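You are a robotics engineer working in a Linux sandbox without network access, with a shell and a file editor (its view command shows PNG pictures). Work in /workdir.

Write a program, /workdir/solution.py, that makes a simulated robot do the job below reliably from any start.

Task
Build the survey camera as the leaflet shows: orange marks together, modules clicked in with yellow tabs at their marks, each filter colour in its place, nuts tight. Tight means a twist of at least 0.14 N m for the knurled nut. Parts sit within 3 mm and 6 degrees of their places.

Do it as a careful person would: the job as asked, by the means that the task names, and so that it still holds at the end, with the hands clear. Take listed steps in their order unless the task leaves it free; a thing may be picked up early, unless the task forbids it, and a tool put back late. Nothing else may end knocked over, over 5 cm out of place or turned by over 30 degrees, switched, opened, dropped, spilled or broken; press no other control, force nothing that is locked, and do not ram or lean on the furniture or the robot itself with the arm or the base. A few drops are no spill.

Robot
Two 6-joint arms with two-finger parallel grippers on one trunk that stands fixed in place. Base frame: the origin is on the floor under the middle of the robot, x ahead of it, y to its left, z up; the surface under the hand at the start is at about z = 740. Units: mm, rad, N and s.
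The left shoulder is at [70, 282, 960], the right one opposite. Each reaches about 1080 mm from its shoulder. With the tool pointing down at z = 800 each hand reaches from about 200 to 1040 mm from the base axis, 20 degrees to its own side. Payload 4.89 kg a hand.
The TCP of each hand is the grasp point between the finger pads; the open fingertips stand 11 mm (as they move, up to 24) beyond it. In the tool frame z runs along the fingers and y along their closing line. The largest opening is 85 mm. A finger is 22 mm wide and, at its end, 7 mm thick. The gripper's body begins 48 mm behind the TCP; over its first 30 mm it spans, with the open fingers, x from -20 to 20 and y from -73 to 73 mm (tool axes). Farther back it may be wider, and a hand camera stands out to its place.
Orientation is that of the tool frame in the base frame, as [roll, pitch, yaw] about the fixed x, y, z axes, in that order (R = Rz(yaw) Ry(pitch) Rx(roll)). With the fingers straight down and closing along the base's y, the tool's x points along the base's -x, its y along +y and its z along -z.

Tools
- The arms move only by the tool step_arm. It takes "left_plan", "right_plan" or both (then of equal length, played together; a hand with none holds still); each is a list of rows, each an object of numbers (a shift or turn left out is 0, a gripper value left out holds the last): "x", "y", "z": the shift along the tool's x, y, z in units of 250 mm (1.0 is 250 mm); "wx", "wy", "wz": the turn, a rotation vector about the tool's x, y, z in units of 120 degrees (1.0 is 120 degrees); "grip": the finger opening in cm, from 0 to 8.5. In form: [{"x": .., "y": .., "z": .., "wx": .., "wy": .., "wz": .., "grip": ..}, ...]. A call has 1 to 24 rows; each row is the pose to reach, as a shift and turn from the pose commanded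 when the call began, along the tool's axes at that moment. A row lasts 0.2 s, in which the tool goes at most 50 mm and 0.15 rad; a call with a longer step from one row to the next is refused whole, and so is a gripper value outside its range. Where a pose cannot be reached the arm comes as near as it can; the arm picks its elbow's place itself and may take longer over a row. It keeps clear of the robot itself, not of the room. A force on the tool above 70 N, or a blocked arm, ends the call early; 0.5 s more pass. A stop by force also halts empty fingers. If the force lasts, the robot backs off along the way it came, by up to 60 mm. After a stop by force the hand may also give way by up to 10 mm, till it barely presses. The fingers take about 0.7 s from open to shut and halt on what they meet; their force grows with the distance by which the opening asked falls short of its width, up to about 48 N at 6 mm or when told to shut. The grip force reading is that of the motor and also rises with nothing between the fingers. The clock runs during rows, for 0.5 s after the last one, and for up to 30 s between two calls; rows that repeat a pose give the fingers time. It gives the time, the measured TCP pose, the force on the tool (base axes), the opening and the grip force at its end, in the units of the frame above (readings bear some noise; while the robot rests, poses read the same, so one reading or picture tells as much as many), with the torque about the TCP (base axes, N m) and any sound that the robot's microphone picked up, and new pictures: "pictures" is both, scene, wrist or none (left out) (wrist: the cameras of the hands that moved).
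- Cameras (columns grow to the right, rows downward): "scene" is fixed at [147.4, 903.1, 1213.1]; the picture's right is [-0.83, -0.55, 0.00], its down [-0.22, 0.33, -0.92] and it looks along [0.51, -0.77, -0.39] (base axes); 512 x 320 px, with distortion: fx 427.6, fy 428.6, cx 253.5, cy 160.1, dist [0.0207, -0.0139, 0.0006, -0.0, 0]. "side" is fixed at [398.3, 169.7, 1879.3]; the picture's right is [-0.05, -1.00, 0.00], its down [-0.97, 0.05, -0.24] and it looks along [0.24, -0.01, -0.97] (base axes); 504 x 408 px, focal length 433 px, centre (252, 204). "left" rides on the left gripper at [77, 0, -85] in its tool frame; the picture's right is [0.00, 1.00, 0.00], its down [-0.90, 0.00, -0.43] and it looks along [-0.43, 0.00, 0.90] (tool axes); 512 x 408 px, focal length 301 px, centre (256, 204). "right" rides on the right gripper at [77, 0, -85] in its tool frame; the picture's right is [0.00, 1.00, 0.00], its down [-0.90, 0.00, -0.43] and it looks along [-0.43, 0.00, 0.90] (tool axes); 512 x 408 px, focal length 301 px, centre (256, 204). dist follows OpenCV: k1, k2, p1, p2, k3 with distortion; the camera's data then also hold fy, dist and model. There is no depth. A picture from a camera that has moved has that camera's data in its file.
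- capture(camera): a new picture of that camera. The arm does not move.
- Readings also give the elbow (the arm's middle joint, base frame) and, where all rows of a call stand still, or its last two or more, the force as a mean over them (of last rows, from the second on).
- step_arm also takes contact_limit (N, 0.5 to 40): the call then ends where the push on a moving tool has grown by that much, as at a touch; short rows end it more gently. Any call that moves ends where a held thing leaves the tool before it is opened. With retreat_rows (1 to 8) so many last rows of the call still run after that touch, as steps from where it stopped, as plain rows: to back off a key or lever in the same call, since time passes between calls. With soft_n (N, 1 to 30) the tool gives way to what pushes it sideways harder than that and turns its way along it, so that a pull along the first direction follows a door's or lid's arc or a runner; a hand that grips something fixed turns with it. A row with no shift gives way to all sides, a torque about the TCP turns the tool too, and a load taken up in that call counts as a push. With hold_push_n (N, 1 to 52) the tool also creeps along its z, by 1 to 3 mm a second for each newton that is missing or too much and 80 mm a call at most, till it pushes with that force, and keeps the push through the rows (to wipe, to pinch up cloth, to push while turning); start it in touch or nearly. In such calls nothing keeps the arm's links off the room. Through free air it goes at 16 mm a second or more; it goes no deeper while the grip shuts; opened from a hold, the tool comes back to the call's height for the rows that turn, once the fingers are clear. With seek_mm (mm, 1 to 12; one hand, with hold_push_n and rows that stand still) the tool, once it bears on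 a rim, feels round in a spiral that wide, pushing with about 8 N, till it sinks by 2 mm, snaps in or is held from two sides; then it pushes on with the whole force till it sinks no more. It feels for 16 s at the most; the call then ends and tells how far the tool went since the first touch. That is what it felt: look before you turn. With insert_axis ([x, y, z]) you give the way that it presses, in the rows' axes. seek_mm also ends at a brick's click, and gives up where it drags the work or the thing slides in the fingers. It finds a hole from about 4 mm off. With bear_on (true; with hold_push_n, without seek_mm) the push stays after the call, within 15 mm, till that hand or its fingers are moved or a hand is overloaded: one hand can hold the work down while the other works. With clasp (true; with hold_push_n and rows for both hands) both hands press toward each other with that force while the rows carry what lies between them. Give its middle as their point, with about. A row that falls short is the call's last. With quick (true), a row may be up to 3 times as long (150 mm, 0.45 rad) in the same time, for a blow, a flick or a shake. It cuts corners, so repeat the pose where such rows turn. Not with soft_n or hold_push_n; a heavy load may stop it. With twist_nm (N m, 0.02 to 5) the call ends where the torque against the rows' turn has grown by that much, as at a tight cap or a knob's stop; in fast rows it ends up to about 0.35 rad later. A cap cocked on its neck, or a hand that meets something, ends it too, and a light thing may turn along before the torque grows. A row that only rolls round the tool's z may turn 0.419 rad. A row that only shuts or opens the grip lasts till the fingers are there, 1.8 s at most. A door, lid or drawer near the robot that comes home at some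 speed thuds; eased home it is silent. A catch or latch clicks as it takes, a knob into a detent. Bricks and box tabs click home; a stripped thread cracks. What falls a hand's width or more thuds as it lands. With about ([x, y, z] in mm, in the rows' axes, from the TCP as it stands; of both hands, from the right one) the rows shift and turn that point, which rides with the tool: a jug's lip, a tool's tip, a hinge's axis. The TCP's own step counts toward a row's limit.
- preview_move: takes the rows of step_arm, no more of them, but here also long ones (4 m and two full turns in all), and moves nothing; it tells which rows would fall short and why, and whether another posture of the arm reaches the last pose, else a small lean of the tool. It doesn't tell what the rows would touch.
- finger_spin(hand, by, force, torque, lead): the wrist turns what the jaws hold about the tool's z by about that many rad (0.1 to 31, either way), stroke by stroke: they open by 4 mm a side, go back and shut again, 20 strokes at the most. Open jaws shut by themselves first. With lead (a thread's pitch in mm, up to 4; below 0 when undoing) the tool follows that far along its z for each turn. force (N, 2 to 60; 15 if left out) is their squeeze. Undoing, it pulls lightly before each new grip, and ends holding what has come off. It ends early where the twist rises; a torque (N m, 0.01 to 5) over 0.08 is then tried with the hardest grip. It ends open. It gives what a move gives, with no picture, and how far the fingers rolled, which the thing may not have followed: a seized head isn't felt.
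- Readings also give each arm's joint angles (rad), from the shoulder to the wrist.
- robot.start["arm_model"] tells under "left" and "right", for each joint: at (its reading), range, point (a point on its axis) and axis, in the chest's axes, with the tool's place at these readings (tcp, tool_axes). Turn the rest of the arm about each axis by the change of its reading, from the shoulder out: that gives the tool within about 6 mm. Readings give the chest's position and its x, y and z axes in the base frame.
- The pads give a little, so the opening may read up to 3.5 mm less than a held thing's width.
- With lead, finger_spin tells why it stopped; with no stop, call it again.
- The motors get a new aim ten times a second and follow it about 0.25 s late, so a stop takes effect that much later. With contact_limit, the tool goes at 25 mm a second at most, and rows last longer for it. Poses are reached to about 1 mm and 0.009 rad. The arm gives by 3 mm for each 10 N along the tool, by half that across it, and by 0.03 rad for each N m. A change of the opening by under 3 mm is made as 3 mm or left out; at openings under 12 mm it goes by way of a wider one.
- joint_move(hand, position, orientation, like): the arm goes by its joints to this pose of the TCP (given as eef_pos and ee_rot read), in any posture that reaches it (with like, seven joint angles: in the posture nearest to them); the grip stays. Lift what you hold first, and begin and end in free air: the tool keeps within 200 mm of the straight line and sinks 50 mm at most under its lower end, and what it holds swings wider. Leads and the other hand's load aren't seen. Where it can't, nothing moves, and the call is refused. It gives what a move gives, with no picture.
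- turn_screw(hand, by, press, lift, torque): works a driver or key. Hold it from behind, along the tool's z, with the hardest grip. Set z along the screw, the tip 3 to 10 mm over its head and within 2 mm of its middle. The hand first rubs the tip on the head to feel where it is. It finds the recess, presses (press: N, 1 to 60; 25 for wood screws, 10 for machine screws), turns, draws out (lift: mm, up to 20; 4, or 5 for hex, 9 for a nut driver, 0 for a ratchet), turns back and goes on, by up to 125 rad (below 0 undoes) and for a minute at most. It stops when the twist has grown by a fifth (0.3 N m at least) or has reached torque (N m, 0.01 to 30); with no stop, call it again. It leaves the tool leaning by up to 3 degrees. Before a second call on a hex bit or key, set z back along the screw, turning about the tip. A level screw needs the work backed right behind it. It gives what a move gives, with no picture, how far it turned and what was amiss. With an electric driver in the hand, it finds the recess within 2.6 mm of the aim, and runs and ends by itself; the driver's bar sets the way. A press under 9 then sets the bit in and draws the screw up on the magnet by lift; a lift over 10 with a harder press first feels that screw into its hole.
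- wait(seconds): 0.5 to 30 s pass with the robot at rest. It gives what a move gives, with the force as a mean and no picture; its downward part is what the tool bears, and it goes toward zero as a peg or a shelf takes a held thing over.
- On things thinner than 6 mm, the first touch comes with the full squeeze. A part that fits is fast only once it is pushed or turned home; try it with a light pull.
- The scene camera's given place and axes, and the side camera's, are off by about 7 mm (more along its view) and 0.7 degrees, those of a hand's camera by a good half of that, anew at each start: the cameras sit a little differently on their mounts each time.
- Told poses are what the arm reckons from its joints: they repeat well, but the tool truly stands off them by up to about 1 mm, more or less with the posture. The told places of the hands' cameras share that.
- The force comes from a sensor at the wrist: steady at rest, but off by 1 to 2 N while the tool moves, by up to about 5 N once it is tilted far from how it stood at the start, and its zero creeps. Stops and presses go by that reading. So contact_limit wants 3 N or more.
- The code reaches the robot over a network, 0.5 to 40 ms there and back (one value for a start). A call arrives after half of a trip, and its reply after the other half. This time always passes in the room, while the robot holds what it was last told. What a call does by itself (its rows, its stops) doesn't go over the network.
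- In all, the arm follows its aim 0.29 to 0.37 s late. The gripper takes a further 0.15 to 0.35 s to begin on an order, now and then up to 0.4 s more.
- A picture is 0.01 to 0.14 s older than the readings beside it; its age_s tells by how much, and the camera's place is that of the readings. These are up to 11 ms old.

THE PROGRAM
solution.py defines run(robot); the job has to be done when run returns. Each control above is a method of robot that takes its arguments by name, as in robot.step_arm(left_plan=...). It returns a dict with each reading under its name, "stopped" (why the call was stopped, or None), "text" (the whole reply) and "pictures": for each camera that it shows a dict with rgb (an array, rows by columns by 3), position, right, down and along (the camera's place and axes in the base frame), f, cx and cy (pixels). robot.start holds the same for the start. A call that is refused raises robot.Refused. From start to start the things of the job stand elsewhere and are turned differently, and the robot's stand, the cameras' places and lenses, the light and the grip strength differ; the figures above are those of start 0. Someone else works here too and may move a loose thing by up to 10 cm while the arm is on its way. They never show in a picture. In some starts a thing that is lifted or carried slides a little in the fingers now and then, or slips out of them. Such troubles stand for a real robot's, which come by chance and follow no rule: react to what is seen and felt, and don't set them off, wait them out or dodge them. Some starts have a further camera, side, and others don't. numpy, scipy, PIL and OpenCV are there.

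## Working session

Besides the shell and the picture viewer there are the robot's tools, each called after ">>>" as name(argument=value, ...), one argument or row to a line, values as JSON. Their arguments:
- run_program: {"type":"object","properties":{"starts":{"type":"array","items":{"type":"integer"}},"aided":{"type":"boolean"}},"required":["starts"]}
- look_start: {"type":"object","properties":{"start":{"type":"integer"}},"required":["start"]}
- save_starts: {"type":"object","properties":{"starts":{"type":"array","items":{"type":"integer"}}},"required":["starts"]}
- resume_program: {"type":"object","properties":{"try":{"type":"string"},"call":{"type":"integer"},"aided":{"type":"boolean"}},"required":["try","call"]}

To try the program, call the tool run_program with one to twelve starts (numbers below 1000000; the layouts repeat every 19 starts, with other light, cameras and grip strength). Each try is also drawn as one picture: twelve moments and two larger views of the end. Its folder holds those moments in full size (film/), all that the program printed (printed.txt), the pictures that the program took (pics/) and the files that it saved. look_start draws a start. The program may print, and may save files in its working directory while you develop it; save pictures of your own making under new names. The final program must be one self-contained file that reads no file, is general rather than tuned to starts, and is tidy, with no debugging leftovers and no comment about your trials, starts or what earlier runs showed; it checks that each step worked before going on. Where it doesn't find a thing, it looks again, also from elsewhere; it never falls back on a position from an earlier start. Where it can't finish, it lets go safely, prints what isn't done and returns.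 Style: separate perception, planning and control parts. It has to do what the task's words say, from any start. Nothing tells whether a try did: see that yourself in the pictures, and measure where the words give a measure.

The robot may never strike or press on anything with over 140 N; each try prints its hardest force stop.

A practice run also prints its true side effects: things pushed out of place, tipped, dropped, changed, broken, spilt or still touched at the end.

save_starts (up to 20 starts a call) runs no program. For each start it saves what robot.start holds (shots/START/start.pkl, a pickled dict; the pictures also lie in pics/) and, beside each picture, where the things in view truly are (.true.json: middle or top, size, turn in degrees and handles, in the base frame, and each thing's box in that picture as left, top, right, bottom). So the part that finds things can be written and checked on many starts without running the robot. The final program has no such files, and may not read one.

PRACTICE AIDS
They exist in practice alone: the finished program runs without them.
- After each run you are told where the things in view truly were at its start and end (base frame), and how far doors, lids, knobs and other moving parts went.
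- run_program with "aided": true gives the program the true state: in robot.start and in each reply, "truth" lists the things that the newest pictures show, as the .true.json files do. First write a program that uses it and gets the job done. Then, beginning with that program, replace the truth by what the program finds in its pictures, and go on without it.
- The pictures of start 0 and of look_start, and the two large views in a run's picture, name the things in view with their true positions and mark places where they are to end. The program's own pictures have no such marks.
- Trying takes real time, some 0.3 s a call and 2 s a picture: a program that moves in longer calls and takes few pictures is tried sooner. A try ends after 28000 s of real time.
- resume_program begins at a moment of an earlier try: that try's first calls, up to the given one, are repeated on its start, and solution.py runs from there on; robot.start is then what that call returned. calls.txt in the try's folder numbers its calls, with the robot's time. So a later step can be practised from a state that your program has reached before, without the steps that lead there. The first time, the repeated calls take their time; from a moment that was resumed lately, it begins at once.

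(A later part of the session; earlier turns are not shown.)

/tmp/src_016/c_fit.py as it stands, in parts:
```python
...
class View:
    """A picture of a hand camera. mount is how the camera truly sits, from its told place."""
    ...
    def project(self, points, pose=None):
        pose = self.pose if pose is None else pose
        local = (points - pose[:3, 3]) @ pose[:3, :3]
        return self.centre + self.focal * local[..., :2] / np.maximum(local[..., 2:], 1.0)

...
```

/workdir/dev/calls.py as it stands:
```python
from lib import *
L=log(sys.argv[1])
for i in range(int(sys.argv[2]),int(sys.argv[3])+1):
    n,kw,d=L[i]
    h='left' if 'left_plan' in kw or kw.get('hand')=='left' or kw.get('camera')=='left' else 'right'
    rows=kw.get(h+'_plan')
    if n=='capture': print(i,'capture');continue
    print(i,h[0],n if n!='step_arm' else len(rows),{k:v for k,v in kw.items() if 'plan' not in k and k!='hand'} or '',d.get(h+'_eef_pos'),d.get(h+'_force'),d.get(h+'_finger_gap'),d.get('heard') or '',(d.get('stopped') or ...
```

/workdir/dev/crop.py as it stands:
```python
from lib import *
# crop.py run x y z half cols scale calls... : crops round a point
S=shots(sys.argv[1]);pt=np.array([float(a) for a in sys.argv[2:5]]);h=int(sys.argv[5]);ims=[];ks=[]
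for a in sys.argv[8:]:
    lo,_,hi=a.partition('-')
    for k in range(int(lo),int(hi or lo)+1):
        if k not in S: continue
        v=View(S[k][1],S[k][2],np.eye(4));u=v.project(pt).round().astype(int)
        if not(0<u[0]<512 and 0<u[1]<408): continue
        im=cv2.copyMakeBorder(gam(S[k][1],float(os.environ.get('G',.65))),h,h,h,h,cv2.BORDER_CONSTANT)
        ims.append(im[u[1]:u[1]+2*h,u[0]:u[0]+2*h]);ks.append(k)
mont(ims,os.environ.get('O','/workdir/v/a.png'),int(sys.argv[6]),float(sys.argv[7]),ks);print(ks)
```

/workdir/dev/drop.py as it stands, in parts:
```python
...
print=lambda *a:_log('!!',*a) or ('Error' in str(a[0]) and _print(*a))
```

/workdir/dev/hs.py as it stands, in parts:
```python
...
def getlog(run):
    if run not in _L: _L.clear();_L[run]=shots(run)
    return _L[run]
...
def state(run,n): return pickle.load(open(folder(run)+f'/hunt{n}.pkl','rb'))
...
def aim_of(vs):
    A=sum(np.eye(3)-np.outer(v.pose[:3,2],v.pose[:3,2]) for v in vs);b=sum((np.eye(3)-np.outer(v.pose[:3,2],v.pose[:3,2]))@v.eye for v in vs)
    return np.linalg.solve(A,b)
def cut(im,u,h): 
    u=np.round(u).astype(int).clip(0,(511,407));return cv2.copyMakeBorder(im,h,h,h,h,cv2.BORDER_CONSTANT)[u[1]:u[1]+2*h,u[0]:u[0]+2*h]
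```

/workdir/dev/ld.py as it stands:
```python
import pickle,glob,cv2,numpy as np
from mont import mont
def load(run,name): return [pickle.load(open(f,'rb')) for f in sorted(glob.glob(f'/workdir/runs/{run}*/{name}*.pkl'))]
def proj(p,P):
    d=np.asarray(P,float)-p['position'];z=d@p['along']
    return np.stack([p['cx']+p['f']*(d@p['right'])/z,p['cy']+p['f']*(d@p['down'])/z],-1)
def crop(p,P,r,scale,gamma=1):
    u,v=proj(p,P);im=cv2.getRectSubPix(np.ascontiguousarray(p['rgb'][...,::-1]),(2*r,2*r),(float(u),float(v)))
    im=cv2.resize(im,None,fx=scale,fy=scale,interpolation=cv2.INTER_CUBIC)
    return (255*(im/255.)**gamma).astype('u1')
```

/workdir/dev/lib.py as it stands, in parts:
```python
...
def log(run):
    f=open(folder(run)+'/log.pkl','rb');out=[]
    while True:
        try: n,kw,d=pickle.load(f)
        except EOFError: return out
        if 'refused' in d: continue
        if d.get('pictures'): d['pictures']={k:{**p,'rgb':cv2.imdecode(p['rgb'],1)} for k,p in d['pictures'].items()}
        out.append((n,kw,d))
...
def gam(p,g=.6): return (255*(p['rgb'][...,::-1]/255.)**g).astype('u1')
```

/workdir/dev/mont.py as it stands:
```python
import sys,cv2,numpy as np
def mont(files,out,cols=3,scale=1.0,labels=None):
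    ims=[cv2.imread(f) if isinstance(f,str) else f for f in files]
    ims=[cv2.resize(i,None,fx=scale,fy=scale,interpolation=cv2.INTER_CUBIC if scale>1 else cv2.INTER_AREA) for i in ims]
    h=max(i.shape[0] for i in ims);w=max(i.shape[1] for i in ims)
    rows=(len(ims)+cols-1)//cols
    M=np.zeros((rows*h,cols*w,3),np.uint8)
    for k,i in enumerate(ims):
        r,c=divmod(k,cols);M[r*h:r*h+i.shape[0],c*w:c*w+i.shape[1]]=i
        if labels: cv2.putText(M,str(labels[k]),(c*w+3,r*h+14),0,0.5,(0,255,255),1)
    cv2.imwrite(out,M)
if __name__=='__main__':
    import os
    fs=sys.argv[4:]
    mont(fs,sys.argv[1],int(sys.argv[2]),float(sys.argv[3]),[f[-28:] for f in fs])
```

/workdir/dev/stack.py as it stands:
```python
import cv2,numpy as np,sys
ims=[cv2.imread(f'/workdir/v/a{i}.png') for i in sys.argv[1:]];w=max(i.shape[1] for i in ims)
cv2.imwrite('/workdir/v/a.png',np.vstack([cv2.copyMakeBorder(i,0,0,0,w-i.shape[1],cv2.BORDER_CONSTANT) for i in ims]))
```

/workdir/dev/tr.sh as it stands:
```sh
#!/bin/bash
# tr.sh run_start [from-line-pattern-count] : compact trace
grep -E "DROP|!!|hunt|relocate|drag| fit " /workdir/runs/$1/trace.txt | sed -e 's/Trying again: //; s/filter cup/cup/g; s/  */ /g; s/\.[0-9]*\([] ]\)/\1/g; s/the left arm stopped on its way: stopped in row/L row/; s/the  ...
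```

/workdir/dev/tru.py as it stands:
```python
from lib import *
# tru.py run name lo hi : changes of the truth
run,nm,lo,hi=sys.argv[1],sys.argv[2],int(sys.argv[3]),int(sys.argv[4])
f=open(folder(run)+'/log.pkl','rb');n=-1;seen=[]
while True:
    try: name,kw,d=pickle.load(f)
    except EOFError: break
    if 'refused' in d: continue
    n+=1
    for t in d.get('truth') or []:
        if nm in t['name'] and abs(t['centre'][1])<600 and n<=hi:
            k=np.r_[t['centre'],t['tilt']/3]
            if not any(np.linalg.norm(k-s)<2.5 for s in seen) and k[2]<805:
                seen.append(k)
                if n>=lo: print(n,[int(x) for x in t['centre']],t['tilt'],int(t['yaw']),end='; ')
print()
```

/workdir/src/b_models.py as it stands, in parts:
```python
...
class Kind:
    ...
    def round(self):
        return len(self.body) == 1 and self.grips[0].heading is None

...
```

View /workdir/v/a.png

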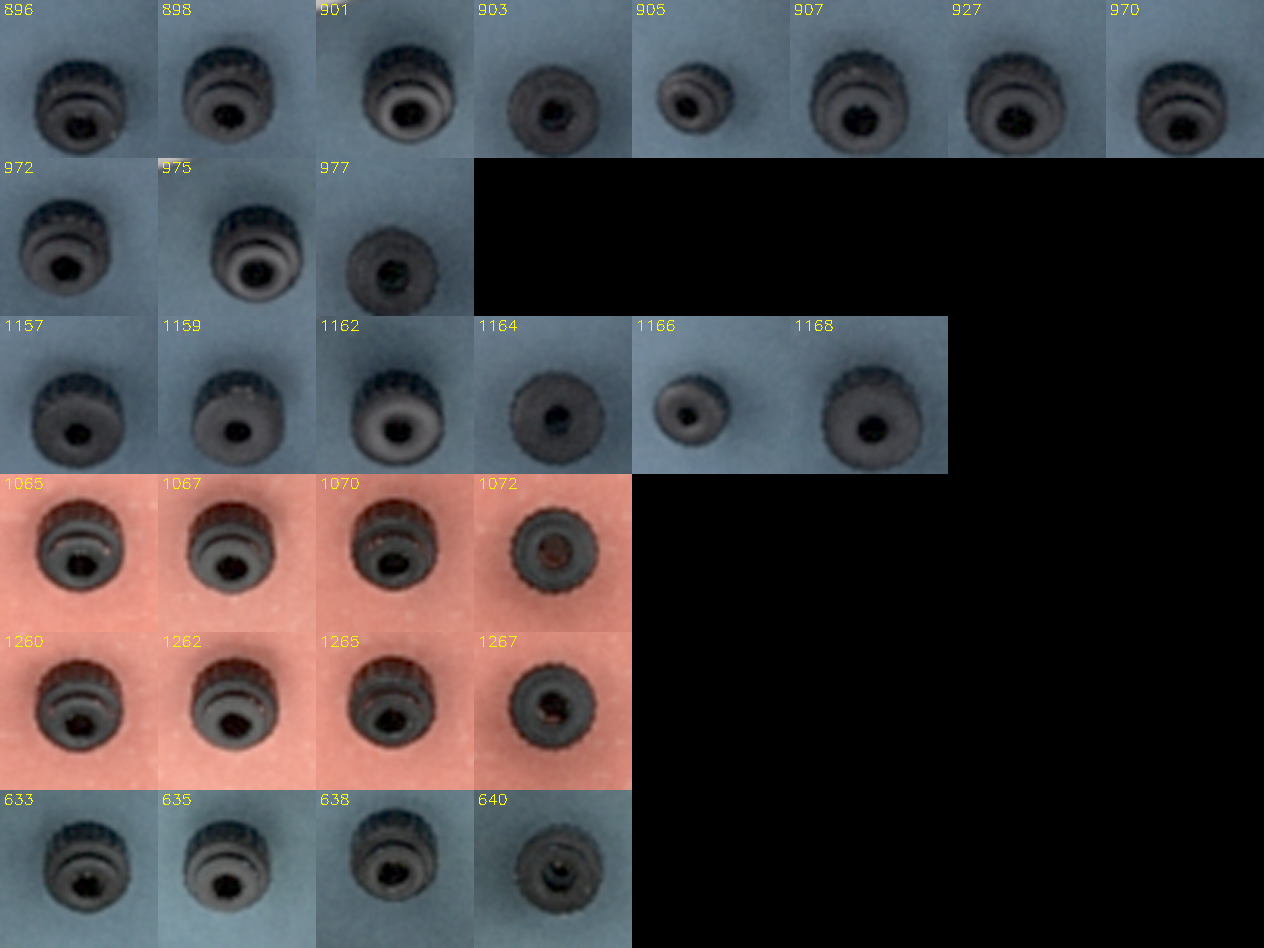

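```bash
cd /workdir/dev; ./tr.sh 017_start49 | awk '/DROP/{n++} n>=5' | cut -c1-150 | head -28; echo; ./tr.sh 017_start51 | awk '/DROP/{n++} n>=3' | cut -c1-150 | head -24; python3 tru.py 17_49 board 0 2000;  python3 tru.py 17_51 chassis 0 2000; O=/workdir/v/a1.png python3 crop.py 17_47 801 72 758 32 8 2.5 716-760; python3 stack.py 1
```

```text
#846 DROP module way [721 115] tilt 0.0
!! the module slipped from the fingers.
#867-876 hunt yellow cup -> [ 552 -279 740 0 0 ] s0 stray False
#876-886 hunt module -> [670 103 752 -73 91] s0 stray True
#888 t2062 relocate L module [670 103 752 -73] -> [672 206 755 15 ] cost 270 tilt 60 w25 slants 32 45 gaps 38 38.5
#918-927 hunt module -> [671 205 748 35 0 ] s0 stray False
#929 t2158 fit R module [671 205 748 35] -> module at (0, -25) cost 11 tilt 0 w14 slants 0 0 gaps 27 27.0
#954 t2199 fit R module [642 72 740 128] -> module at (46, -25) cost 52 tilt 0 w14 slants 0 0 gaps 27 27.0
#961 DROP module assembly [739 34] tilt 0
!! the module slipped from the fingers.
#982-991 hunt yellow cup -> [ 552 -279 740 0 0 ] s1 stray False
#991-1001 hunt module -> [713 52 750 -59 40] s0 stray True
#1003 t2312 relocate L module [713 52 750 -59 ] -> [ 658 80 740 -105 ] cost 150 tilt 30 w14 slants 31 30 gaps 27 27.0
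!! the fingers did not close on the module.
#1031-1040 hunt module -> [715 56 750 -24 41] s0 stray True
!! the chassis is not where it was.
#1066-1075 hunt module -> [714 58 750 -30 37] s0 stray True
!! the chassis is not where it was.
#1101-1111 hunt red cup -> [ 556 -208 740 0 0 ] s0 stray False
#1111-1121 hunt module -> [716 56 751 -22 45] s0 stray True
!! the chassis is not where it was.
#1147-1156 hunt module -> [715 55 751 -28 43] s0 stray True
!! the chassis is not where it was.
#1182-1192 hunt yellow cup -> [ 552 -279 740 0 0 ] s1 stray False
#1192-1202 hunt module -> [715 55 750 -25 42] s0 stray True
!! the chassis is not where it was.
#1228-1238 hunt red cup -> [ 556 -208 740 0 0 ] s0 stray False
#1238-1248 hunt module -> [715 57 750 -28 38] s0 stray True

#337 DROP module assembly [798 -70] tilt 0
!! the module slipped from the fingers.
#358-368 hunt module -> [709 0 757 -81 64] s0 stray True
#370 t794 relocate R module [709 0 757 -81 ] -> [658 94 740 90 ] cost 171 tilt 42 w25 slants 23 42 gaps 38 38.5
!! the module slipped from the fingers.
#397-407 hunt module -> [734 21 761 128 51 ] s0 stray True
#407-434 hunt nut -> None
!! the chassis is not where it was.
#460-470 hunt yellow cup -> [680 -86 740 0 0 ] s0 stray False
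#470-480 hunt module -> [744 23 763 22 65] s0 stray True
#480-507 hunt nut -> [ 700 78 774 -117 47] s0 stray True
!! the chassis is not where it was.
#533-542 hunt module -> [734 21 761 101 51 ] s0 stray True
#542-569 hunt nut -> [ 699 77 776 -107 46] s0 stray True
!! the chassis is not where it was.
#595-605 hunt yellow cup -> [679 -86 740 0 0 ] s0 stray False
#605-615 hunt module -> [743 23 763 27 61] s0 stray True
#615-642 hunt nut -> None
!! the chassis is not where it was.
#668-677 hunt module -> [735 21 760 113 43] s0 stray True
#677-686 hunt nut -> [ 767 108 748 -171 90] s0 stray True
!! the chassis is not where it was.
#712-721 hunt module -> [744 23 763 13 65 ] s0 stray True
#721-748 hunt nut -> None
0 [825, 280, 755] 0 -91; 51 [775, 26, 768] 0 -31; 56 [774, 27, 755] 0 -31; 171 [776, 25, 755] 0 -31; 672 [773, 24, 755] 0 -31; 1010 [775, 30, 765] 11 -24; 1011 [776, 29, 759] 4 -25; 
0 [895, -30, 763] 0 -38; 82 [781, 0, 763] 0 -38; 83 [776, 1, 763] 0 -38; 375 [773, 4, 792] 19 -33; 376 [744, 47, 772] 6 -9; 
[717, 719, 721, 724, 726, 733, 735, 742, 744, 747, 749, 751, 754, 756, 758, 760]
```

```bash
cd /workdir/dev; O=/workdir/v/a2.png python3 crop.py 17_49 713 52 758 42 5 3 992-1001 1032-1034;  O=/workdir/v/a3.png python3 crop.py 17_51 709 0 760 42 5 3 359-368;python3 stack.py 1 2 3; python3 calls.py 17_49 1004 1013; python3 calls.py 17_51 371 377; python3 tru.py 17_49 module 955 1100; python3 tru.py 17_51 module 330 400; python3 tru.py 17_47 module 0 800
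```

```text
[994, 996, 999, 1001, 1033]
[361, 363, 366, 368]
1004 l 12  [682.5, 93.6, 836.0] [0.3, -0.3, -1.0] 27.2   {'x': 65.9, 'y': 68.5, 'z': 47.6, 'wx': 31.2, 'wy': -5.4, 'wz': -29.1, 'grip': 27.0}
1005 l 14 {'contact_limit': 6.0} [698.6, 65.8, 784.0] [-0.9, -0.3, 1.3] 27.6   {'x': -3.3, 'z': 61.9}
1006 l 2  [698.7, 66.6, 783.9] [0.0, -0.8, 3.4] 27.6   {'y': 0.8}
1007 l 2  [698.8, 66.6, 783.9] [0.1, -1.0, 3.0] 27.6   {}
1008 l 2  [698.7, 66.5, 783.5] [1.7, -1.7, 5.1] 27.9   {}
1009 l 2  [698.7, 66.2, 783.4] [1.2, -1.4, 6.2] 27.9   {}
1010 l 1  [698.2, 68.5, 789.3] [-1.6, 1.1, 1.9] 0.0  left hand): the held thing left the tool; the commanded p {'grip': 0.0}
1011 l 1  [699.0, 68.1, 788.4] [0.0, 0.0, -2.1] 26.8   {'grip': 27.0}
1012 l 4  [690.6, 82.0, 815.1] [0.2, -0.2, -2.0] 26.8   {'x': 1.7, 'z': -31.0}
1013 l 6  [690.4, 82.1, 876.7] [0.6, -0.6, -2.4] 26.8   {'x': 3.0, 'y': -32.6, 'z': -52.7}
371 r 5  [696.0, 1.4, 847.2] [-0.6, 2.0, -0.3] 39.1   {'x': 55.0, 'z': 36.4, 'wy': -22.7, 'wz': -2.4, 'grip': 38.5}
372 r 2  [695.4, 0.5, 847.1] [-0.5, 2.0, -0.5] 39.1   {}
373 r 14 {'contact_limit': 6.0} [694.7, 0.8, 785.3] [-0.5, 1.9, -0.2] 39.1   {'x': 23.9, 'z': 57.2}
374 r 1  [694.2, 1.6, 788.0] [-4.0, 3.6, 5.5] 24.8   {'grip': 0.0}
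375 r 6  [695.1, -0.3, 845.8] [-2.6, 1.2, -2.4] 21.1  right hand): the held thing left the tool; the commanded  {'x': -23.9, 'z': -57.2}
376 r 24  [656.0, 70.2, 834.0] [-1.1, 1.8, -0.5] 0.0   {'x': 37.4, 'y': 71.7, 'z': -3.6, 'wy': 28.5, 'wz': -116.8}
377 r 11  [639.8, 98.9, 827.4] [-1.6, 3.3, -1.1] 0.0   {'x': -33.4, 'y': 1.1, 'z': -6.6, 'wx': 25.7, 'wy': 17.8, 'wz': -40.5}
962 [709, 54, 760] 95 67; 1010 [825, 34, 779] 11 -25; 1010 [743, 72, 761] 11 -25; 1010 [784, 53, 770] 11 -25; 1010 [763, 8, 771] 11 -24; 1010 [711, 50, 760] 96 -9; 1010 [722, 27, 762] 11 -25; 1011 [828, 32, 767] 4 -25; 1011 [745, 71, 761] 4 -25; 1011 [786, 52, 764] 4 -25; 1011 [765, 6, 764] 4 -25; 1011 [712, 56, 759] 112 80; 1011 [724, 26, 761] 4 -25; 
338 [704, 0, 763] 90 -136; 375 [785, 26, 786] 19 -32; 375 [748, 50, 800] 19 -32; 376 [749, 71, 771] 6 -9; 376 [738, 20, 768] 96 115; 376 [703, 79, 773] 6 -9; 
0 [879, 351, 750] 0 -152; 0 [788, 171, 758] 0 173; 0 [822, 111, 758] 0 -120; 0 [644, 256, 750] 0 -174; 0 [748, 235, 758] 0 -122; 0 [723, 84, 758] 0 -70; 98 [892, 118, 758] 0 -122; 111 [801, 68, 767] 0 -124; 169 [740, -23, 766] 0 -2; 174 [740, -24, 762] 0 -2; 189 [780, -33, 764] 0 11; 237 [741, 134, 764] 8 77; 238 [741, 134, 760] 8 77; 239 [741, 135, 758] 0 75; 289 [786, -26, 765] 0 -2; 294 [787, -26, 762] 0 -2; 298 [742, -24, 760] 0 -2; 310 [863, -40, 759] 77 -25; 358 [863, -43, 759] 77 -55; 361 [753, 118, 765] 55 -54; 363 [748, 121, 763] 34 -50; 364 [743, 125, 758] 0 -55; 405 [833, -28, 766] 0 -2; 410 [833, -29, 762] 0 -2; 475 [712, 18, 753] 90 -169; 522 [745, 123, 770] 20 151; 523 [745, 123, 764] 20 151; 524 [743, 121, 758] 0 153; 563 [743, 88, 758] 0 127; 604 [740, -74, 765] 0 -3; 609 [740, -74, 762] 0 -3; 624 [753, -138, 752] 93 -30; 664 [783, -143, 763] 17 -95; 665 [783, -143, 756] 17 -95; 666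 [785, -147, 750] 0 -95; 709 [786, -77, 765] 0 -2; 710 [786, -77, 762] 0 -2; 
```

View /workdir/v/a.png

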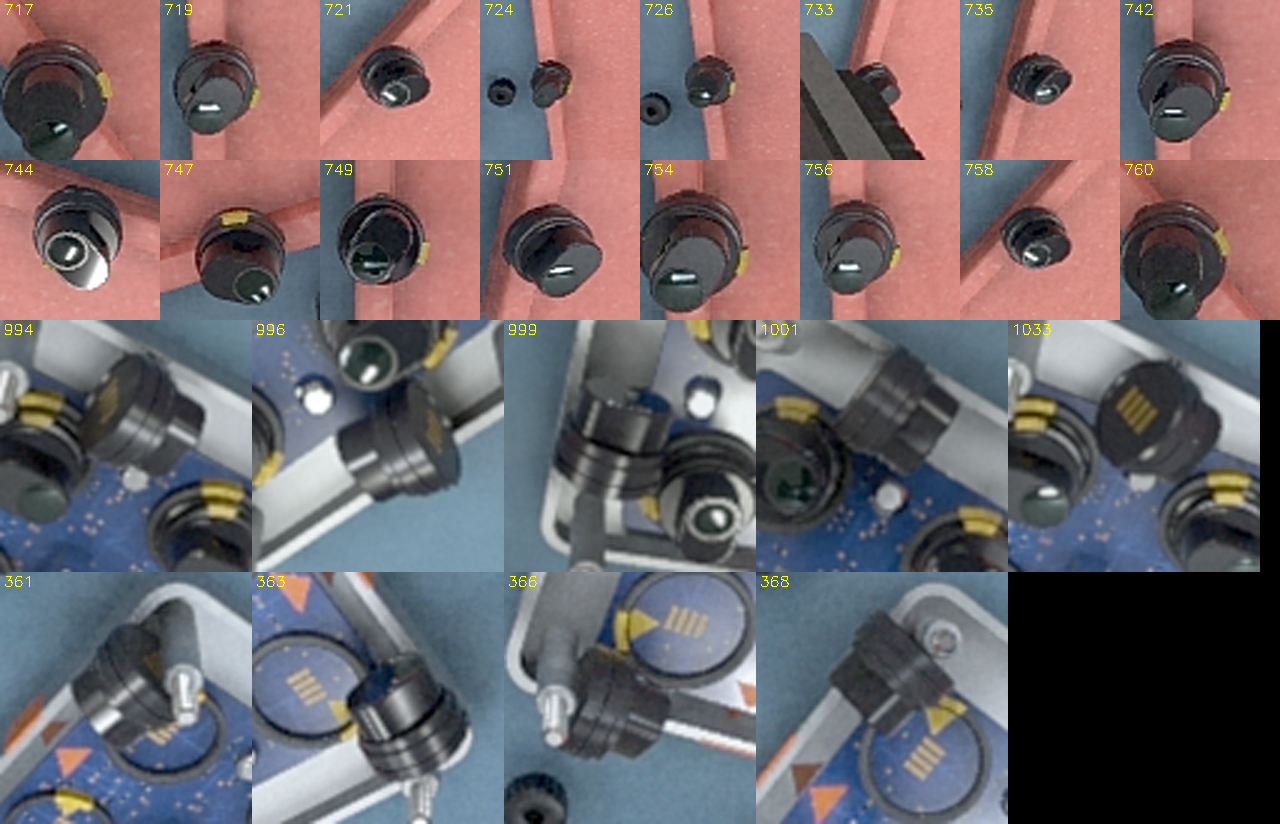

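```bash
cd /workdir/dev; cat > nat.py <<'E'
from lib import *
for f in sorted(glob.glob('/workdir/runs/0*/log.pkl')):
    if f<'/workdir/runs/008': continue
    fh=open(f,'rb');n=0;L=[]
    while True:
        try: name,kw,d=pickle.load(fh)
        except EOFError: break
        if 'refused' in d: continue
        d.pop('pictures',None);L.append((name,kw,d))
    for n,(name,kw,d) in enumerate(L):
        s=d.get('stopped') or ''
        if 'left the tool' in s:
            h='left' if 'left_plan' in kw or kw.get('hand')=='left' else 'right'
            g=max(k for k in range(n+1) if (L[k][1].get(h+'_plan') or [{}])[-1].get('grip')==0)
            print(f[14:25],n,'calls since grip',n-g,'t',round(d['clock']-L[g][2]['clock'],1),'gap',L[g][2][h+'_finger_gap'],'from',np.round(L[g][2][h+'_eef_pos']),'at',np.round(d[h+'_eef_pos']),s[8:18],len(kw.get(h+'_plan',[])))
E
python3 nat.py
```

```text
013_start23 160 calls since grip 3 t 7.0 gap 14.0 from [848. 331. 783.] at [759. 105. 846.] in row 24  24
013_start27 116 calls since grip 3 t 6.3 gap 8.0 from [914. 185. 779.] at [821.   4. 841.] in row 20  24
014_start33 263 calls since grip 3 t 6.0 gap 13.9 from [789. 452. 776.] at [787.  50. 845.] in row 17  19
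014_start36 64 calls since grip 4 t 7.1 gap 48.0 from [911. 141. 777.] at [783. -28. 810.] in row 6 ( 11
014_start37 492 calls since grip 3 t 3.3 gap 16.9 from [626.  17. 767.] at [673.   9. 839.] in row 4 ( 12
016_start33 200 calls since grip 2 t 5.1 gap 47.9 from [921.  66. 769.] at [791.   2. 838.] in row 14  14
016_start36 216 calls since grip 2 t 4.4 gap 48.0 from [ 728. -241.  777.] at [ 749. -167.  838.] in row 11  24
016_start36 1239 calls since grip 2 t 3.5 gap 14.1 from [744. 259. 784.] at [764. 194. 844.] in row 6 ( 24
016_start36 1322 calls since grip 7 t 13.4 gap 14.1 from [745. 121. 784.] at [744. 122. 844.] in row 12  12
016_start38 98 calls since grip 1 t 1.4 gap 7.9 from [724.  39. 786.] at [724.  39. 848.] in row 6 ( 6
016_start38 454 calls since grip 9 t 17.9 gap 14.0 from [694. 569. 776.] at [697. 497. 842.] in row 19  22
016_start38 556 calls since grip 3 t 4.5 gap 15.5 from [610. 323. 785.] at [631. 262. 833.] in row 3 ( 13
017_start45 86 calls since grip 2 t 3.7 gap 48.1 from [883. 272. 777.] at [832. 129. 838.] in row 7 ( 14
017_start45 1024 calls since grip 12 t 83.0 gap 16.4 from [770. -90. 768.] at [857. -39. 838.] in row 3 ( 6
017_start45 1059 calls since grip 1 t 1.0 gap 12.0 from [854. -32. 811.] at [855. -32. 837.] in row 3 ( 6
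017_start45 1136 calls since grip 1 t 1.4 gap 17.6 from [791. -88. 771.] at [790. -88. 832.] in row 6 ( 6
017_start46 206 calls since grip 2 t 3.4 gap 14.0 from [746. 282. 783.] at [770. 174. 844.] in row 6 ( 18
017_start47 563 calls since grip 2 t 3.6 gap 13.9 from [743. 122. 784.] at [743.  71. 845.] in row 7 ( 24
017_start49 231 calls since grip 1 t 0.9 gap 22.0 from [804. 128. 778.] at [804. 129. 803.] in row 3 ( 6
017_start49 301 calls since grip 0 t 0.0 gap 0.0 from [806. 132. 787.] at [806. 132. 787.] in row 1 ( 1
017_start49 1010 calls since grip 0 t 0.0 gap 0.0 from [698.  68. 789.] at [698.  68. 789.] in row 1 ( 1
017_start51 375 calls since grip 1 t 1.4 gap 24.8 from [694.   2. 788.] at [695.  -0. 846.] in row 6 ( 6
017_start52 122 calls since grip 2 t 5.7 gap 48.0 from [965. 250. 778.] at [787.  24. 840.] in row 17  18
017_start54 221 calls since grip 1 t 1.7 gap 14.0 from [688. 192. 784.] at [688. 192. 845.] in row 6 ( 6
017_start54 1017 calls since grip 2 t 4.0 gap 31.2 from [693.  95. 782.] at [719. 114. 843.] in row 9 ( 14
```

```bash
cd /workdir/dev; cat t14.py; cat ../src/c_fit.py
```

```text
from hs import *
from t12 import kind_of
import time
def cases(runs):
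    for run in runs:
        L=None;seen=[]
        for n in hunts(run):
            st=state(run,n);S=getlog(run);near=[k for k in S if n<k<=st['end']]
            if L is None: L=[d.get('truth') for _,_,d in log(run)]
            m=st.get('per',4)
            for gi in range(0,len(near)-m+1,m):
                g=near[gi:gi+m];vs=[View(S[k][1],S[k][2],st['mounts'][S[k][0]]) for k in g];pt=aim_of(vs)
                known=[b[:2,3] for a,b,c,d in st['loose'] if a==st['sought'][0]]+[LEAFLET[i].seat(st['A'])[:2,3] for i in st['done'] if LEAFLET[i].kind.name==st['sought'][0]]
                T=[t for k in g for t in L[k] or [] if kind_of(t) and kind_of(t).name==st['sought'][0] and np.linalg.norm(t['centre'][:2]-pt[:2])<22+.5*kind_of(t).radius and (t['tilt']>2 or all(np.linalg.norm(t['centre'][:2]-q)>5 for q in known))]
                t=T[0] if T else None;key=np.array(t['centre'] if t else pt)
                if any(np.linalg.norm(key-q)<(3 if t else 15) for q in seen): continue
                seen.append(key);yield run,n,gi//m,t
if __name__=='__main__':
    if sys.argv[1]=='mk': pickle.dump(list(cases(sys.argv[3:])),open(f'/tmp/cases{sys.argv[2]}.pkl','wb'));sys.exit()
    C=pickle.load(open(f'/tmp/cases{sys.argv[1]}.pkl','rb'));sel=eval(sys.argv[2]);ims=[]
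    for i,(run,n,gi,t) in enumerate(C):
        if not sel(i,t): continue
        sc,views,sought,groups,mk=restore(run,n);vs=[mk(k) for k in groups[gi]];pt=aim_of(vs);t0=time.time()
        ev=sc.evidence(vs);rel=sc.relief();P=search_poses(ev,rel,sought,pt);g,s=support(ev,sought,P,sought.skin.exposed.shape[1]);u=unrest(rel,sought,P)
        search0=search_poses;import lib;lib.search_poses=lambda *a:P;F=find_stray(ev,rel,sought,pt);lib.search_poses=search0;P=np.r_[[F.pose],P[:2]] if F else P[:3];c=apply(P[0],UP*sought.kind.height/2)
        print(i,run,n,gi,sought.name[:10],f"g {g[0]/(s[0]+.05):.2f} s {F and round(F.score,2)} lean",np.degrees([lean_of(p) for p in P]).round().astype(int),*(('TRUE',t['tilt'],(c-t['centre']).round(0),'z',t['centre'][2]) if t else ('none',c.round())),f'{time.time()-t0:.0f}s',flush=True)
        if len(sys.argv)>3:
            paint=np.bincount(sought.skin.paints).argmax();h=int(sought.kind.radius*1.6+20)
            for e in ev[:4]:
                m=(render(e.view,apply(P[0],sought.skin.points),sought.skin.paints)[1]>=0).astype('u1');q=e.view.project(c)
                for im in (gam({'rgb':e.view.rgb}),np.dstack([(127+127*e.gains[paint]).astype('u1')]*3)):
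                    a=cv2.resize(cut(im,q,h),(170,170),interpolation=cv2.INTER_CUBIC);mm=cv2.resize(cut(cv2.erode(m,np.ones((2,2),'u1')),q,h),(170,170),interpolation=0)
                    cv2.drawContours(a,cv2.findContours(mm,cv2.RETR_EXTERNAL,cv2.CHAIN_APPROX_NONE)[0],-1,(0,255,0),1);ims.append(a)
    if ims: mont(ims,'../v/a.png',8,1)

# ======================================================================================
# Perception: pictures, and fitting a part's edges to them
# ======================================================================================

CAMERA_ON_TOOL = make_pose((77, 0, -85), turn((0, -np.arcsin(0.43), 0)) @ turn(UP * np.pi / 2))


def nudge(change):
    """The small motion given by three shifts and a rotation vector."""
    return make_pose(change[:3], turn(change[3:]))


def tones_of(rgb):
    """The two hue values and the logarithm of the brightness."""
    logs = np.log(rgb + 4)
    return np.stack([logs[..., 0] - logs[..., 1], logs[..., 2] - logs[..., 1], np.log(rgb.mean(axis=-1) + 4)], -1)


def sort_colours(rgb):
    """A picture's tones, with the light's cast and strength taken out (the bench has brightness
    0), and the masks of bench and tray."""
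    tones = tones_of(cv2.GaussianBlur(rgb, (0, 0), 0.8))
    sparse = tones[::4, ::4].reshape(-1, 3)
    sparse = sparse[sparse[:, 2] > np.percentile(sparse[:, 2], 90) - 1.0]
    casts = np.vstack([(sparse - tone)[np.linalg.norm(sparse[:, :2] - tone[:2], axis=1) < 0.17]
                       for tone in ((*BENCH_HUE, 0.0), (*TRAY_HUE, 0.35))])
    tones -= np.median(casts, axis=0) if len(casts) > 100 else (0, 0, np.median(sparse[:, 2]))
    bench = (np.linalg.norm(tones[..., :2] - BENCH_HUE, axis=2) < 0.14) & (np.abs(tones[..., 2]) < 0.55)
    tray = (np.linalg.norm(tones[..., :2] - TRAY_HUE, axis=2) < 0.24) & (tones[..., 2] > -0.6)
    return tones, bench.astype(np.float32), tray.astype(np.float32)


class View:
    """A picture of a hand camera. mount is how the camera truly sits, from its told place."""

    def __init__(self, picture, gap, mount):
        self.rgb = np.asarray(picture['rgb'], np.float32)
        self.tones, self.bench, self.tray = sort_colours(self.rgb)
        self.focal = float(picture['f'])
        self.centre = np.array([picture['cx'], picture['cy']], float)
        axes = np.column_stack([picture[key] for key in ('right', 'down', 'along')])
        self.told = make_pose(picture['position'], Rotation.from_matrix(axes).as_matrix())
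        self.tool = self.told @ inverse(CAMERA_ON_TOOL)
        self.gap = gap
        self.hidden = np.zeros(self.rgb.shape[:2], np.uint8)
        self.set_mount(mount)
        self._hide_fingers()

    def set_mount(self, mount):
        self.mount = mount
        self.pose = self.told @ mount
        self.eye = self.pose[:3, 3]

    def project(self, points, pose=None):
        pose = self.pose if pose is None else pose
        local = (points - pose[:3, 3]) @ pose[:3, :3]
        return self.centre + self.focal * local[..., :2] / np.maximum(local[..., 2:], 1.0)

    def ground(self, pixels, z):
        """Where the rays through these pixels meet the level z."""
        plane = (np.asarray(pixels, float) - self.centre) / self.focal
        rays = np.concatenate([plane, np.ones_like(plane[..., :1])], axis=-1) @ self.pose[:3, :3].T
        return self.eye + rays * (z - self.eye[2]) / np.minimum(rays[..., 2:], -1e-3)

    def sample(self, pixels, image=None):
        pixels = np.asarray(pixels, np.float32)
        grid = pixels.reshape(len(pixels), -1, 2)
        image = self.rgb if image is None else image
        values = cv2.remap(image, grid, None, cv2.INTER_LINEAR, borderMode=cv2.BORDER_REPLICATE)
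        return values.reshape(pixels.shape[:-1] + image.shape[2:])

    def at(self, points, image):
        """What an image of this view holds at points of the room."""
        return self.sample(self.project(np.asarray(points, float)), image)

    def shows(self, pixels, hidden=None):
        hidden = self.hidden if hidden is None else hidden
        size = np.array(hidden.shape[::-1])
        index = np.clip(np.round(pixels), 0, size - 1).astype(int)
        return np.all((pixels > 3) & (pixels < size - 4), axis=-1) & (hidden[index[..., 1], index[..., 0]] == 0)

    def paint(self, mask, points):
        """Marks the convex hull of these points of the room in a mask."""
        hull = cv2.convexHull(np.round(self.project(points)).astype(np.int32))
        cv2.fillConvexPoly(mask, hull, 1)

    def _hide_fingers(self):
        for side in (-1, 1):
            corners = [[(s * (half + 1.2), side * y, z + 1.2) for s in (-1, 1) for y in (near - 1, far + 1.5)]
                       for half, near, far, z in finger_sections(self.gap)]
            for lower, upper in zip(corners, corners[1:]):
                self.paint(self.hidden, apply(self.tool, lower + upper))


@dataclass
class Match:
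    """Edge samples of a part, and the edges found for them in one view."""
    view: View
    points: np.ndarray
    pixels: np.ndarray
    normals: np.ndarray
    found: np.ndarray

    def misfit(self, pose, camera=None):
        return np.sum((self.view.project(apply(pose, self.points), camera) - self.pixels) * self.normals, axis=1)


def match_edges(view, edges, pose, reach, hidden=None):
    """Searches reach pixels to either side of each edge sample for the picture's edge."""
    rows = edges(apply(inverse(pose), view.eye))
    pixels = view.project(apply(pose, rows[:, :3]))
    keep = view.shows(pixels, hidden)
    rows, pixels = rows[keep], pixels[keep]
    if len(rows) == 0:
        return Match(view, rows[:, :3], pixels, pixels, np.zeros(0, bool))
    along, outward = (view.project(apply(pose, rows[:, :3] + 0.1 * rows[:, k:k + 3])) - pixels for k in (3, 6))
    along /= np.linalg.norm(along, axis=1, keepdims=True) + 1e-12
    normals = np.c_[along[:, 1], -along[:, 0]]
    normals *= np.where(np.sum(normals * outward, axis=1) < 0, -1, 1)[:, None]

    step, border = 0.5, 4
    count = int(np.ceil(reach / step)) + border
    offsets = np.arange(-count, count + 1) * step
    line = pixels[:, None] + offsets[:, None] * normals[:, None]
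    profile = sum(view.sample(line + k * along[:, None]) for k in (-1, 0, 1)) / 3
    slope = ndimage.gaussian_filter1d(profile, 1.3, axis=1, order=1) / step
    strength = np.where(rows[:, 9:].any(axis=1)[:, None], np.einsum('nsc,nc->ns', slope, rows[:, 9:]),
                        np.linalg.norm(slope, axis=2))
    before, here, after = (strength[:, border + k:len(offsets) - border + k] for k in (-1, 0, 1))
    offsets = offsets[border:-border]
    peaks = np.where((here >= before) & (here > after), here, 0) * np.exp(-(offsets / reach) ** 2)
    best = (np.arange(len(rows)), peaks.argmax(axis=1))
    curve = np.minimum(before[best] - 2 * here[best] + after[best], -1e-6)
    offset = offsets[best[1]] + step * np.clip(0.5 * (before[best] - after[best]) / curve, -1, 1)
    found = (peaks[best] > 0) & (here[best] > 2.5 + 0.02 * profile.mean(axis=(1, 2)))
    return Match(view, rows[:, :3], pixels + offset[:, None] * normals, normals, found)


def robust_step(misfit, spread, scale):
    """The change of parameters that best removes misfit(change), sparing outliers.
    spread tells how far each parameter may be expected to change."""
    spread = np.asarray(spread, float)
    change = np.zeros(len(spread))
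    base = misfit(change)
    probes = np.diag(spread * 1e-3)
    slopes = np.column_stack([(misfit(probe) - base) * 1e3 for probe in probes])
    for _ in range(6):
        weights = 1 / (1 + ((base + slopes @ change) / scale) ** 2) ** 2
        weighted = slopes.T * weights
        change = -np.linalg.solve(weighted @ slopes + np.eye(len(spread)) * scale ** 2, weighted @ base)
    return change * spread


@dataclass
class Fit:
    """A part's pose, the share of its edges that were found there, and how many were in view."""
    pose: np.ndarray
    score: float
    count: int


SLIDE = (5, 5, 0, 0, 0, 0)            # what a fit may change, along and about the part's axes
SLIDE_TURN = (5, 5, 0, 0, 0, 0.2)
LEVEL = (5, 5, 3, 0, 0, 0.2)
FREE = (5, 5, 3, 0.05, 0.05, 0.2)


def fit_pose(views, edges, pose, freedom=SLIDE_TURN, reaches=(6, 4, 2.5, 2), hidden=None):
    free = np.flatnonzero(freedom)
    basis = np.eye(6)[free]
    for reach in reaches:
        matches = [match_edges(view, edges, pose, reach, hidden) for view in views]
        if sum(m.found.sum() for m in matches) < 6:
            return Fit(pose, 0.0, sum(len(m.found) for m in matches))

        def misfit(change):
            moved = pose @ nudge(change @ basis)
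            return np.concatenate([m.misfit(moved)[m.found] for m in matches])

        pose = pose @ nudge(robust_step(misfit, np.take(freedom, free), max(0.8, 0.45 * reach)) @ basis)
    agree = np.concatenate([m.found & (np.abs(m.misfit(pose)) < 0.8) for m in matches])
    return Fit(pose, float(agree.mean()), len(agree))


def fit_mount(views, edges, poses, mount):
    """Finds the camera's mount and a level part's pose together, from views all round the part.
    poses are where each view alone puts it."""
    spread = np.r_[4, 4, 4, 0.01, 0.01, 0.01, 10, 10, 5, 0.2]
    pose = poses[0]
    for scale in (20, 2, 1.2, 0.8, 0.8):
        matches = [match_edges(view, edges, own, 2.5) for view, own in zip(views, poses)]

        def moved(change):
            return mount @ nudge(change[:6]), pose @ flat_pose(*change[6:])

        def misfit(change):
            camera, part = moved(change)
            return np.concatenate([m.misfit(part, m.view.told @ camera)[m.found] for m in matches])

        mount, pose = moved(robust_step(misfit, spread, scale))
        if scale < 2:
            poses = [pose] * len(views)
            for view in views:
                view.set_mount(mount)
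    scores = [np.mean(m.found & (np.abs(m.misfit(pose)) < 0.8)) if len(m.found) else 0.0 for m in matches]
    return mount, Fit(pose, float(min(scores)), sum(len(m.found) for m in matches))
```

```bash
cd /workdir/dev; ls /tmp/cases*; time python3 t14.py mk B 17_43 17_44 17_45 17_46 17_47 17_48 17_49 17_50 17_51 17_53 17_54; python3 - <<'E'
import pickle,glob
for f in sorted(glob.glob('/tmp/cases*.pkl')):
    C=pickle.load(open(f,'rb'));print(f,len(C))
    print('; '.join(f"{i} {r[0]} {r[1]} {r[3]['name'][-6:]} {r[3]['tilt']}" for i,r in enumerate(C) if r[3] and (r[3]['tilt']>3 and not ('cup' in r[3]['name'] and r[3]['tilt']>170))))
E
```

```text
/tmp/casesA.pkl
/tmp/casesA.pkl 113
1 16_26 107  board 27; 2 16_26 225 module 120; 3 16_33 152  board 23; 6 16_33 322 module 4; 28 16_36 235  board 13; 54 16_36 1024 module 17; 82 16_39 75  board 10; 87 16_40 118  board 18; 93 16_40 671 module 90; 94 16_41 71  board 4; 96 16_41 300 module 16; 97 16_42 180  board 4; 98 16_42 266 module 86
/tmp/casesB.pkl 206
5 17_44 105 module 90; 6 17_44 147 module 122; 8 17_44 250 module 180; 9 17_44 294 module 118; 13 17_44 507 module 90; 15 17_44 555 module 122; 16 17_44 599 module 122; 17 17_44 641 module 122; 18 17_44 679 module 122; 19 17_44 717 module 122; 22 17_44 891 module 36; 34 17_46 447  cover 7; 46 17_47 330 module 77; 50 17_47 495 module 90; 53 17_47 644 module 90; 80 17_49 215 module 90; 81 17_49 250 module 90; 82 17_49 285 module 90; 84 17_49 341 module 90; 85 17_49 379 module 90; 86 17_49 426 module 90; 88 17_49 536 module 90; 89 17_49 575 module 120; 91 17_49 762 module 90; 93 17_49 876 module 90; 94 17_49 991 module 95; 95 17_49 1031 module 112; 117 17_51 135 module 15; 119 17_51 246 module 118; 121 17_51 358 module 90; 122 17_51 397 module 96; 141 17_53 319 er cup 53; 145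 17_53 392 er cup 53; 180 17_54 303 er cup 53; 183 17_54 473 er cup 38; 186 17_54 713 er cup 45
real	1m10.890s
user	1m7.353s
sys	0m1.855s
```

```bash
cd /workdir/dev; export OMP_NUM_THREADS=1; (python3 t14.py B "lambda i,t:t and 'module' in t['name'] and t['tilt']>3 and i<60" > /tmp/o1 &  python3 t14.py B "lambda i,t:t and 'module' in t['name'] and t['tilt']>3 and i>=60" > /tmp/o2; wait); cat /tmp/o1 /tmp/o2; ./tr.sh 017_start44 | grep -E "DROP|hunt mod|reloc|!!" | cut -c1-130 | sed -n 1,44p
```

```text
5 17_44 105 0 module g 0.75 s 0.0 lean [20 20 18] TRUE 90 [ 1. -1.  1.] z 752.0 9s
6 17_44 147 0 module g 0.56 s 0.0 lean [120 120 117] TRUE 122 [-0.  1.  0.] z 759.0 6s
8 17_44 250 0 module g 0.50 s 0.0 lean [178 178 178] TRUE 180 [-1.  1.  0.] z 750.0 6s
9 17_44 294 0 module g 0.55 s 0.0 lean [117 117 118] TRUE 118 [1. 1. 0.] z 759.0 6s
13 17_44 507 0 module g 0.64 s 0.0 lean [24 24 22] TRUE 90 [-2. -1.  1.] z 752.0 6s
15 17_44 555 0 module g 0.65 s 0.0 lean [123 123 119] TRUE 122 [-1. -1. -0.] z 751.0 6s
16 17_44 599 0 module g 0.54 s 0.0 lean [17 17 30] TRUE 122 [-2.  1.  2.] z 751.0 7s
17 17_44 641 0 module g 0.65 s 0.0 lean [121 121  21] TRUE 122 [-2. -0.  0.] z 751.0 7s
18 17_44 679 0 module g 0.61 s 0.0 lean [119 119 117] TRUE 122 [-2. -1. -0.] z 751.0 7s
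19 17_44 717 0 module g 0.64 s 0.0 lean [121 121 122] TRUE 122 [-1. -0. -0.] z 751.0 7s
22 17_44 891 0 module g 0.74 s 0.77 lean [35 40 40] TRUE 36 [-1. -0.  1.] z 756.0 7s
46 17_47 330 0 module g 0.47 s 0.0 lean [23 23 23] TRUE 77 [ 0.  0. -2.] z 759.0 7s
50 17_47 495 0 module g 0.76 s 0.0 lean [88 88 87] TRUE 90 [-0. -0.  1.] z 752.0 6s
53 17_47 644 0 module g 0.71 s 0.0 lean [87 87 88] TRUE 90 [-0. -1.  1.] z 752.0 7s
80 17_49 215 0 module g 0.70 s 0.0 lean [37 37 30] TRUE 90 [-0.  2.  2.] z 752.0 9s
81 17_49 250 0 module g 0.73 s 0.0 lean [87 87 87] TRUE 90 [-0.  2.  1.] z 752.0 6s
82 17_49 285 0 module g 0.66 s 0.0 lean [91 91 91] TRUE 90 [0. 0. 1.] z 752.0 7s
84 17_49 341 0 module g 0.52 s 0.0 lean [89 89 88] TRUE 90 [ 1. -1.  0.] z 752.0 6s
85 17_49 379 0 module g 0.67 s 0.0 lean [88 88 94] TRUE 90 [0. 0. 1.] z 752.0 6s
86 17_49 426 0 module g 0.77 s 0.0 lean [89 89 92] TRUE 90 [-0.  2.  1.] z 752.0 6s
88 17_49 536 0 module g 0.72 s 0.0 lean [18 18 17] TRUE 90 [-1. -0.  1.] z 752.0 7s
89 17_49 575 0 module g 0.70 s 0.0 lean [119 119 118] TRUE 120 [-0.  1. -1.] z 751.0 6s
91 17_49 762 0 module g 0.72 s 0.0 lean [87 87 87] TRUE 90 [0. 0. 1.] z 752.0 7s
93 17_49 876 0 module g 0.71 s 0.0 lean [92 92 95] TRUE 90 [-0.  0.  1.] z 752.0 7s
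94 17_49 991 0 module g 0.52 s 0.0 lean [40 40 41] TRUE 95 [-3.  0. -2.] z 760.0 7s
95 17_49 1031 0 module g 0.58 s 0.0 lean [40 40 39] TRUE 112 [-3.  0. -1.] z 759.0 7s
117 17_51 135 0 module g 0.33 s 0.0 lean [ 9  9 12] TRUE 15 [ 1.  1. -0.] z 763.0 7s
119 17_51 246 0 module g 0.39 s 0.0 lean [114 114 110] TRUE 118 [ 0.  1. -0.] z 762.0 7s
121 17_51 358 0 module g 0.51 s 0.0 lean [68 68 63] TRUE 90 [-4.  1. -1.] z 763.0 6s
122 17_51 397 0 module g 0.37 s 0.0 lean [50 50 56] TRUE 96 [ 0. -2. -0.] z 768.0 6s
#84 DROP module way [822 -16] tilt 0.0
!! the module slipped from the fingers.
#105-115 hunt module -> [ 832 -81 744 -172 20 ] s0 stray True
#117 t217 relocate R module [ 832 -81 744 -172] -> [ 700 -186 748 120 ] cost 109 tilt 24 w25 slants 16 24 gaps 38 38.5
#147-156 hunt module -> [ 704 -184 764 41 121] s0 stray True
#158 t311 relocate R module [ 704 -184 764 41] -> [ 672 -200 757 -165 ] cost 399 tilt 80 w25 slants 42 34 gaps 38 38.5
#187-196 hunt module -> [ 666 -200 748 162 0 ] s0 stray False
!! the module lies otherwise than planned.
#229 DROP module assembly [817 -47] tilt 0
!! the module slipped from the fingers.
#250-260 hunt module -> [ 825 -86 760 -132 178] s0 stray True
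#262 t527 relocate L module [ 825 -86 760 -132] -> [ 714 -144 766 75] cost 654 tilt 140 w25 slants 38 34 gaps 38 38.5
#294-304 hunt module -> [ 722 -137 763 -59 117] s0 stray True
#306 t635 relocate R module [ 722 -137 763 -59] -> [ 714 -172 757 -143] cost 394 tilt 80 w25 slants 38 34 gaps 38 38.5
#335-344 hunt module -> [ 706 -171 748 -148 0 ] s1 stray False
#376 DROP module seat [737 -27] tilt 0
!! the module slipped from the fingers.
#397-407 hunt module -> [735 -24 753 172 6] s0 stray True
#409 t854 relocate R module [735 -24 753 172] -> [616 10 740 150 ] cost 54 tilt 6 w25 slants 1 6 gaps 38 38.5
#437-447 hunt module -> [614 11 740 151 0 ] s0 stray False
!! the fingers met something on their way down to the module.
#486 DROP module rim [885 229] tilt -0.7
!! the module slipped from the fingers.
#507-516 hunt module -> [905 195 744 169 23] s0 stray True
#516-525 hunt module -> [584 19 740 153 0 ] s0 stray False
#527 t1124 relocate L module [905 195 744 169] -> [756 122 740 165 ] cost 78 tilt 18 w25 slants 11 18 gaps 38 38.5
#555-564 hunt module -> [759 114 756 -39 120] s0 stray True
#566 t1212 relocate R module [759 114 756 -39] -> [728 108 753 120 ] cost 466 tilt 120 w25 slants 7 45 gaps 38 38.5
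#599-609 hunt module -> [732 95 755 -30 119] s0 stray True
#611 t1318 relocate L module [732 95 755 -30 ] -> [714 122 753 -30] cost 478 tilt 120 w25 slants 2 45 gaps 38 38.5
#641-650 hunt module -> [ 696 115 744 -131 19] s0 stray True
#652 t1415 relocate L module [ 696 115 744 -131] -> [ 672 94 740 -105 ] cost 37 tilt 0 w14 slants 19 0 gaps 27 27.0
#679-688 hunt module -> [ 676 94 755 -102 119] s0 stray True
#690 t1512 relocate L module [ 676 94 755 -102] -> [700 122 753 15 ] cost 448 tilt 120 w25 slants 1 45 gaps 38 38.5
#717-726 hunt module -> [ 687 118 756 -129 122] s0 stray True
#728 t1603 relocate L module [ 687 118 756 -129 ] -> [658 94 749 -54] cost 393 tilt 90 w25 slants 34 45 gaps 38 38.5
#757-766 hunt module -> [661 93 740 156 0 ] s0 stray False
#796 DROP module seat [787 29] tilt 0
!! the module slipped from the fingers.
#817-827 hunt module -> [731 82 740 137 0 ] s0 stray False
#849 t1847 relocate R module [731 82 740 137] -> [700 108 740 105 ] cost 16 tilt 0 w25 slants 0 0 gaps 38 38.5
#870 DROP module seat [737 19] tilt 0
!! the module slipped from the fingers.
#891-901 hunt module -> [ 774 67 748 -114 35] s0 stray True
```

```bash
cd /workdir/dev; cat > cc.py <<'E'
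from hs import *
# cc.py set half scale cols ids... : crops of cases
C=pickle.load(open(f'/tmp/cases{sys.argv[1]}.pkl','rb'));h=int(sys.argv[2]);ims=[];lab=[]
for i in map(int,sys.argv[5:]):
    run,n,gi,t=C[i];st=state(run,n);S=getlog(run);g=[k for k in S if n<k<=st['end']][4*gi:4*gi+4]
    vs=[View(S[k][1],S[k][2],st['mounts'][S[k][0]]) for k in g];pt=np.array(t['centre']) if t else aim_of(vs)
    for v in vs: ims.append(cut(gam({'rgb':v.rgb},.6),v.project(pt),h));lab.append(i)
mont(ims,'../v/a.png',int(sys.argv[4]),float(sys.argv[3]),lab)
E
python3 cc.py B 27 5.5 4 5 91 8 15
```

```text
(no output)
```

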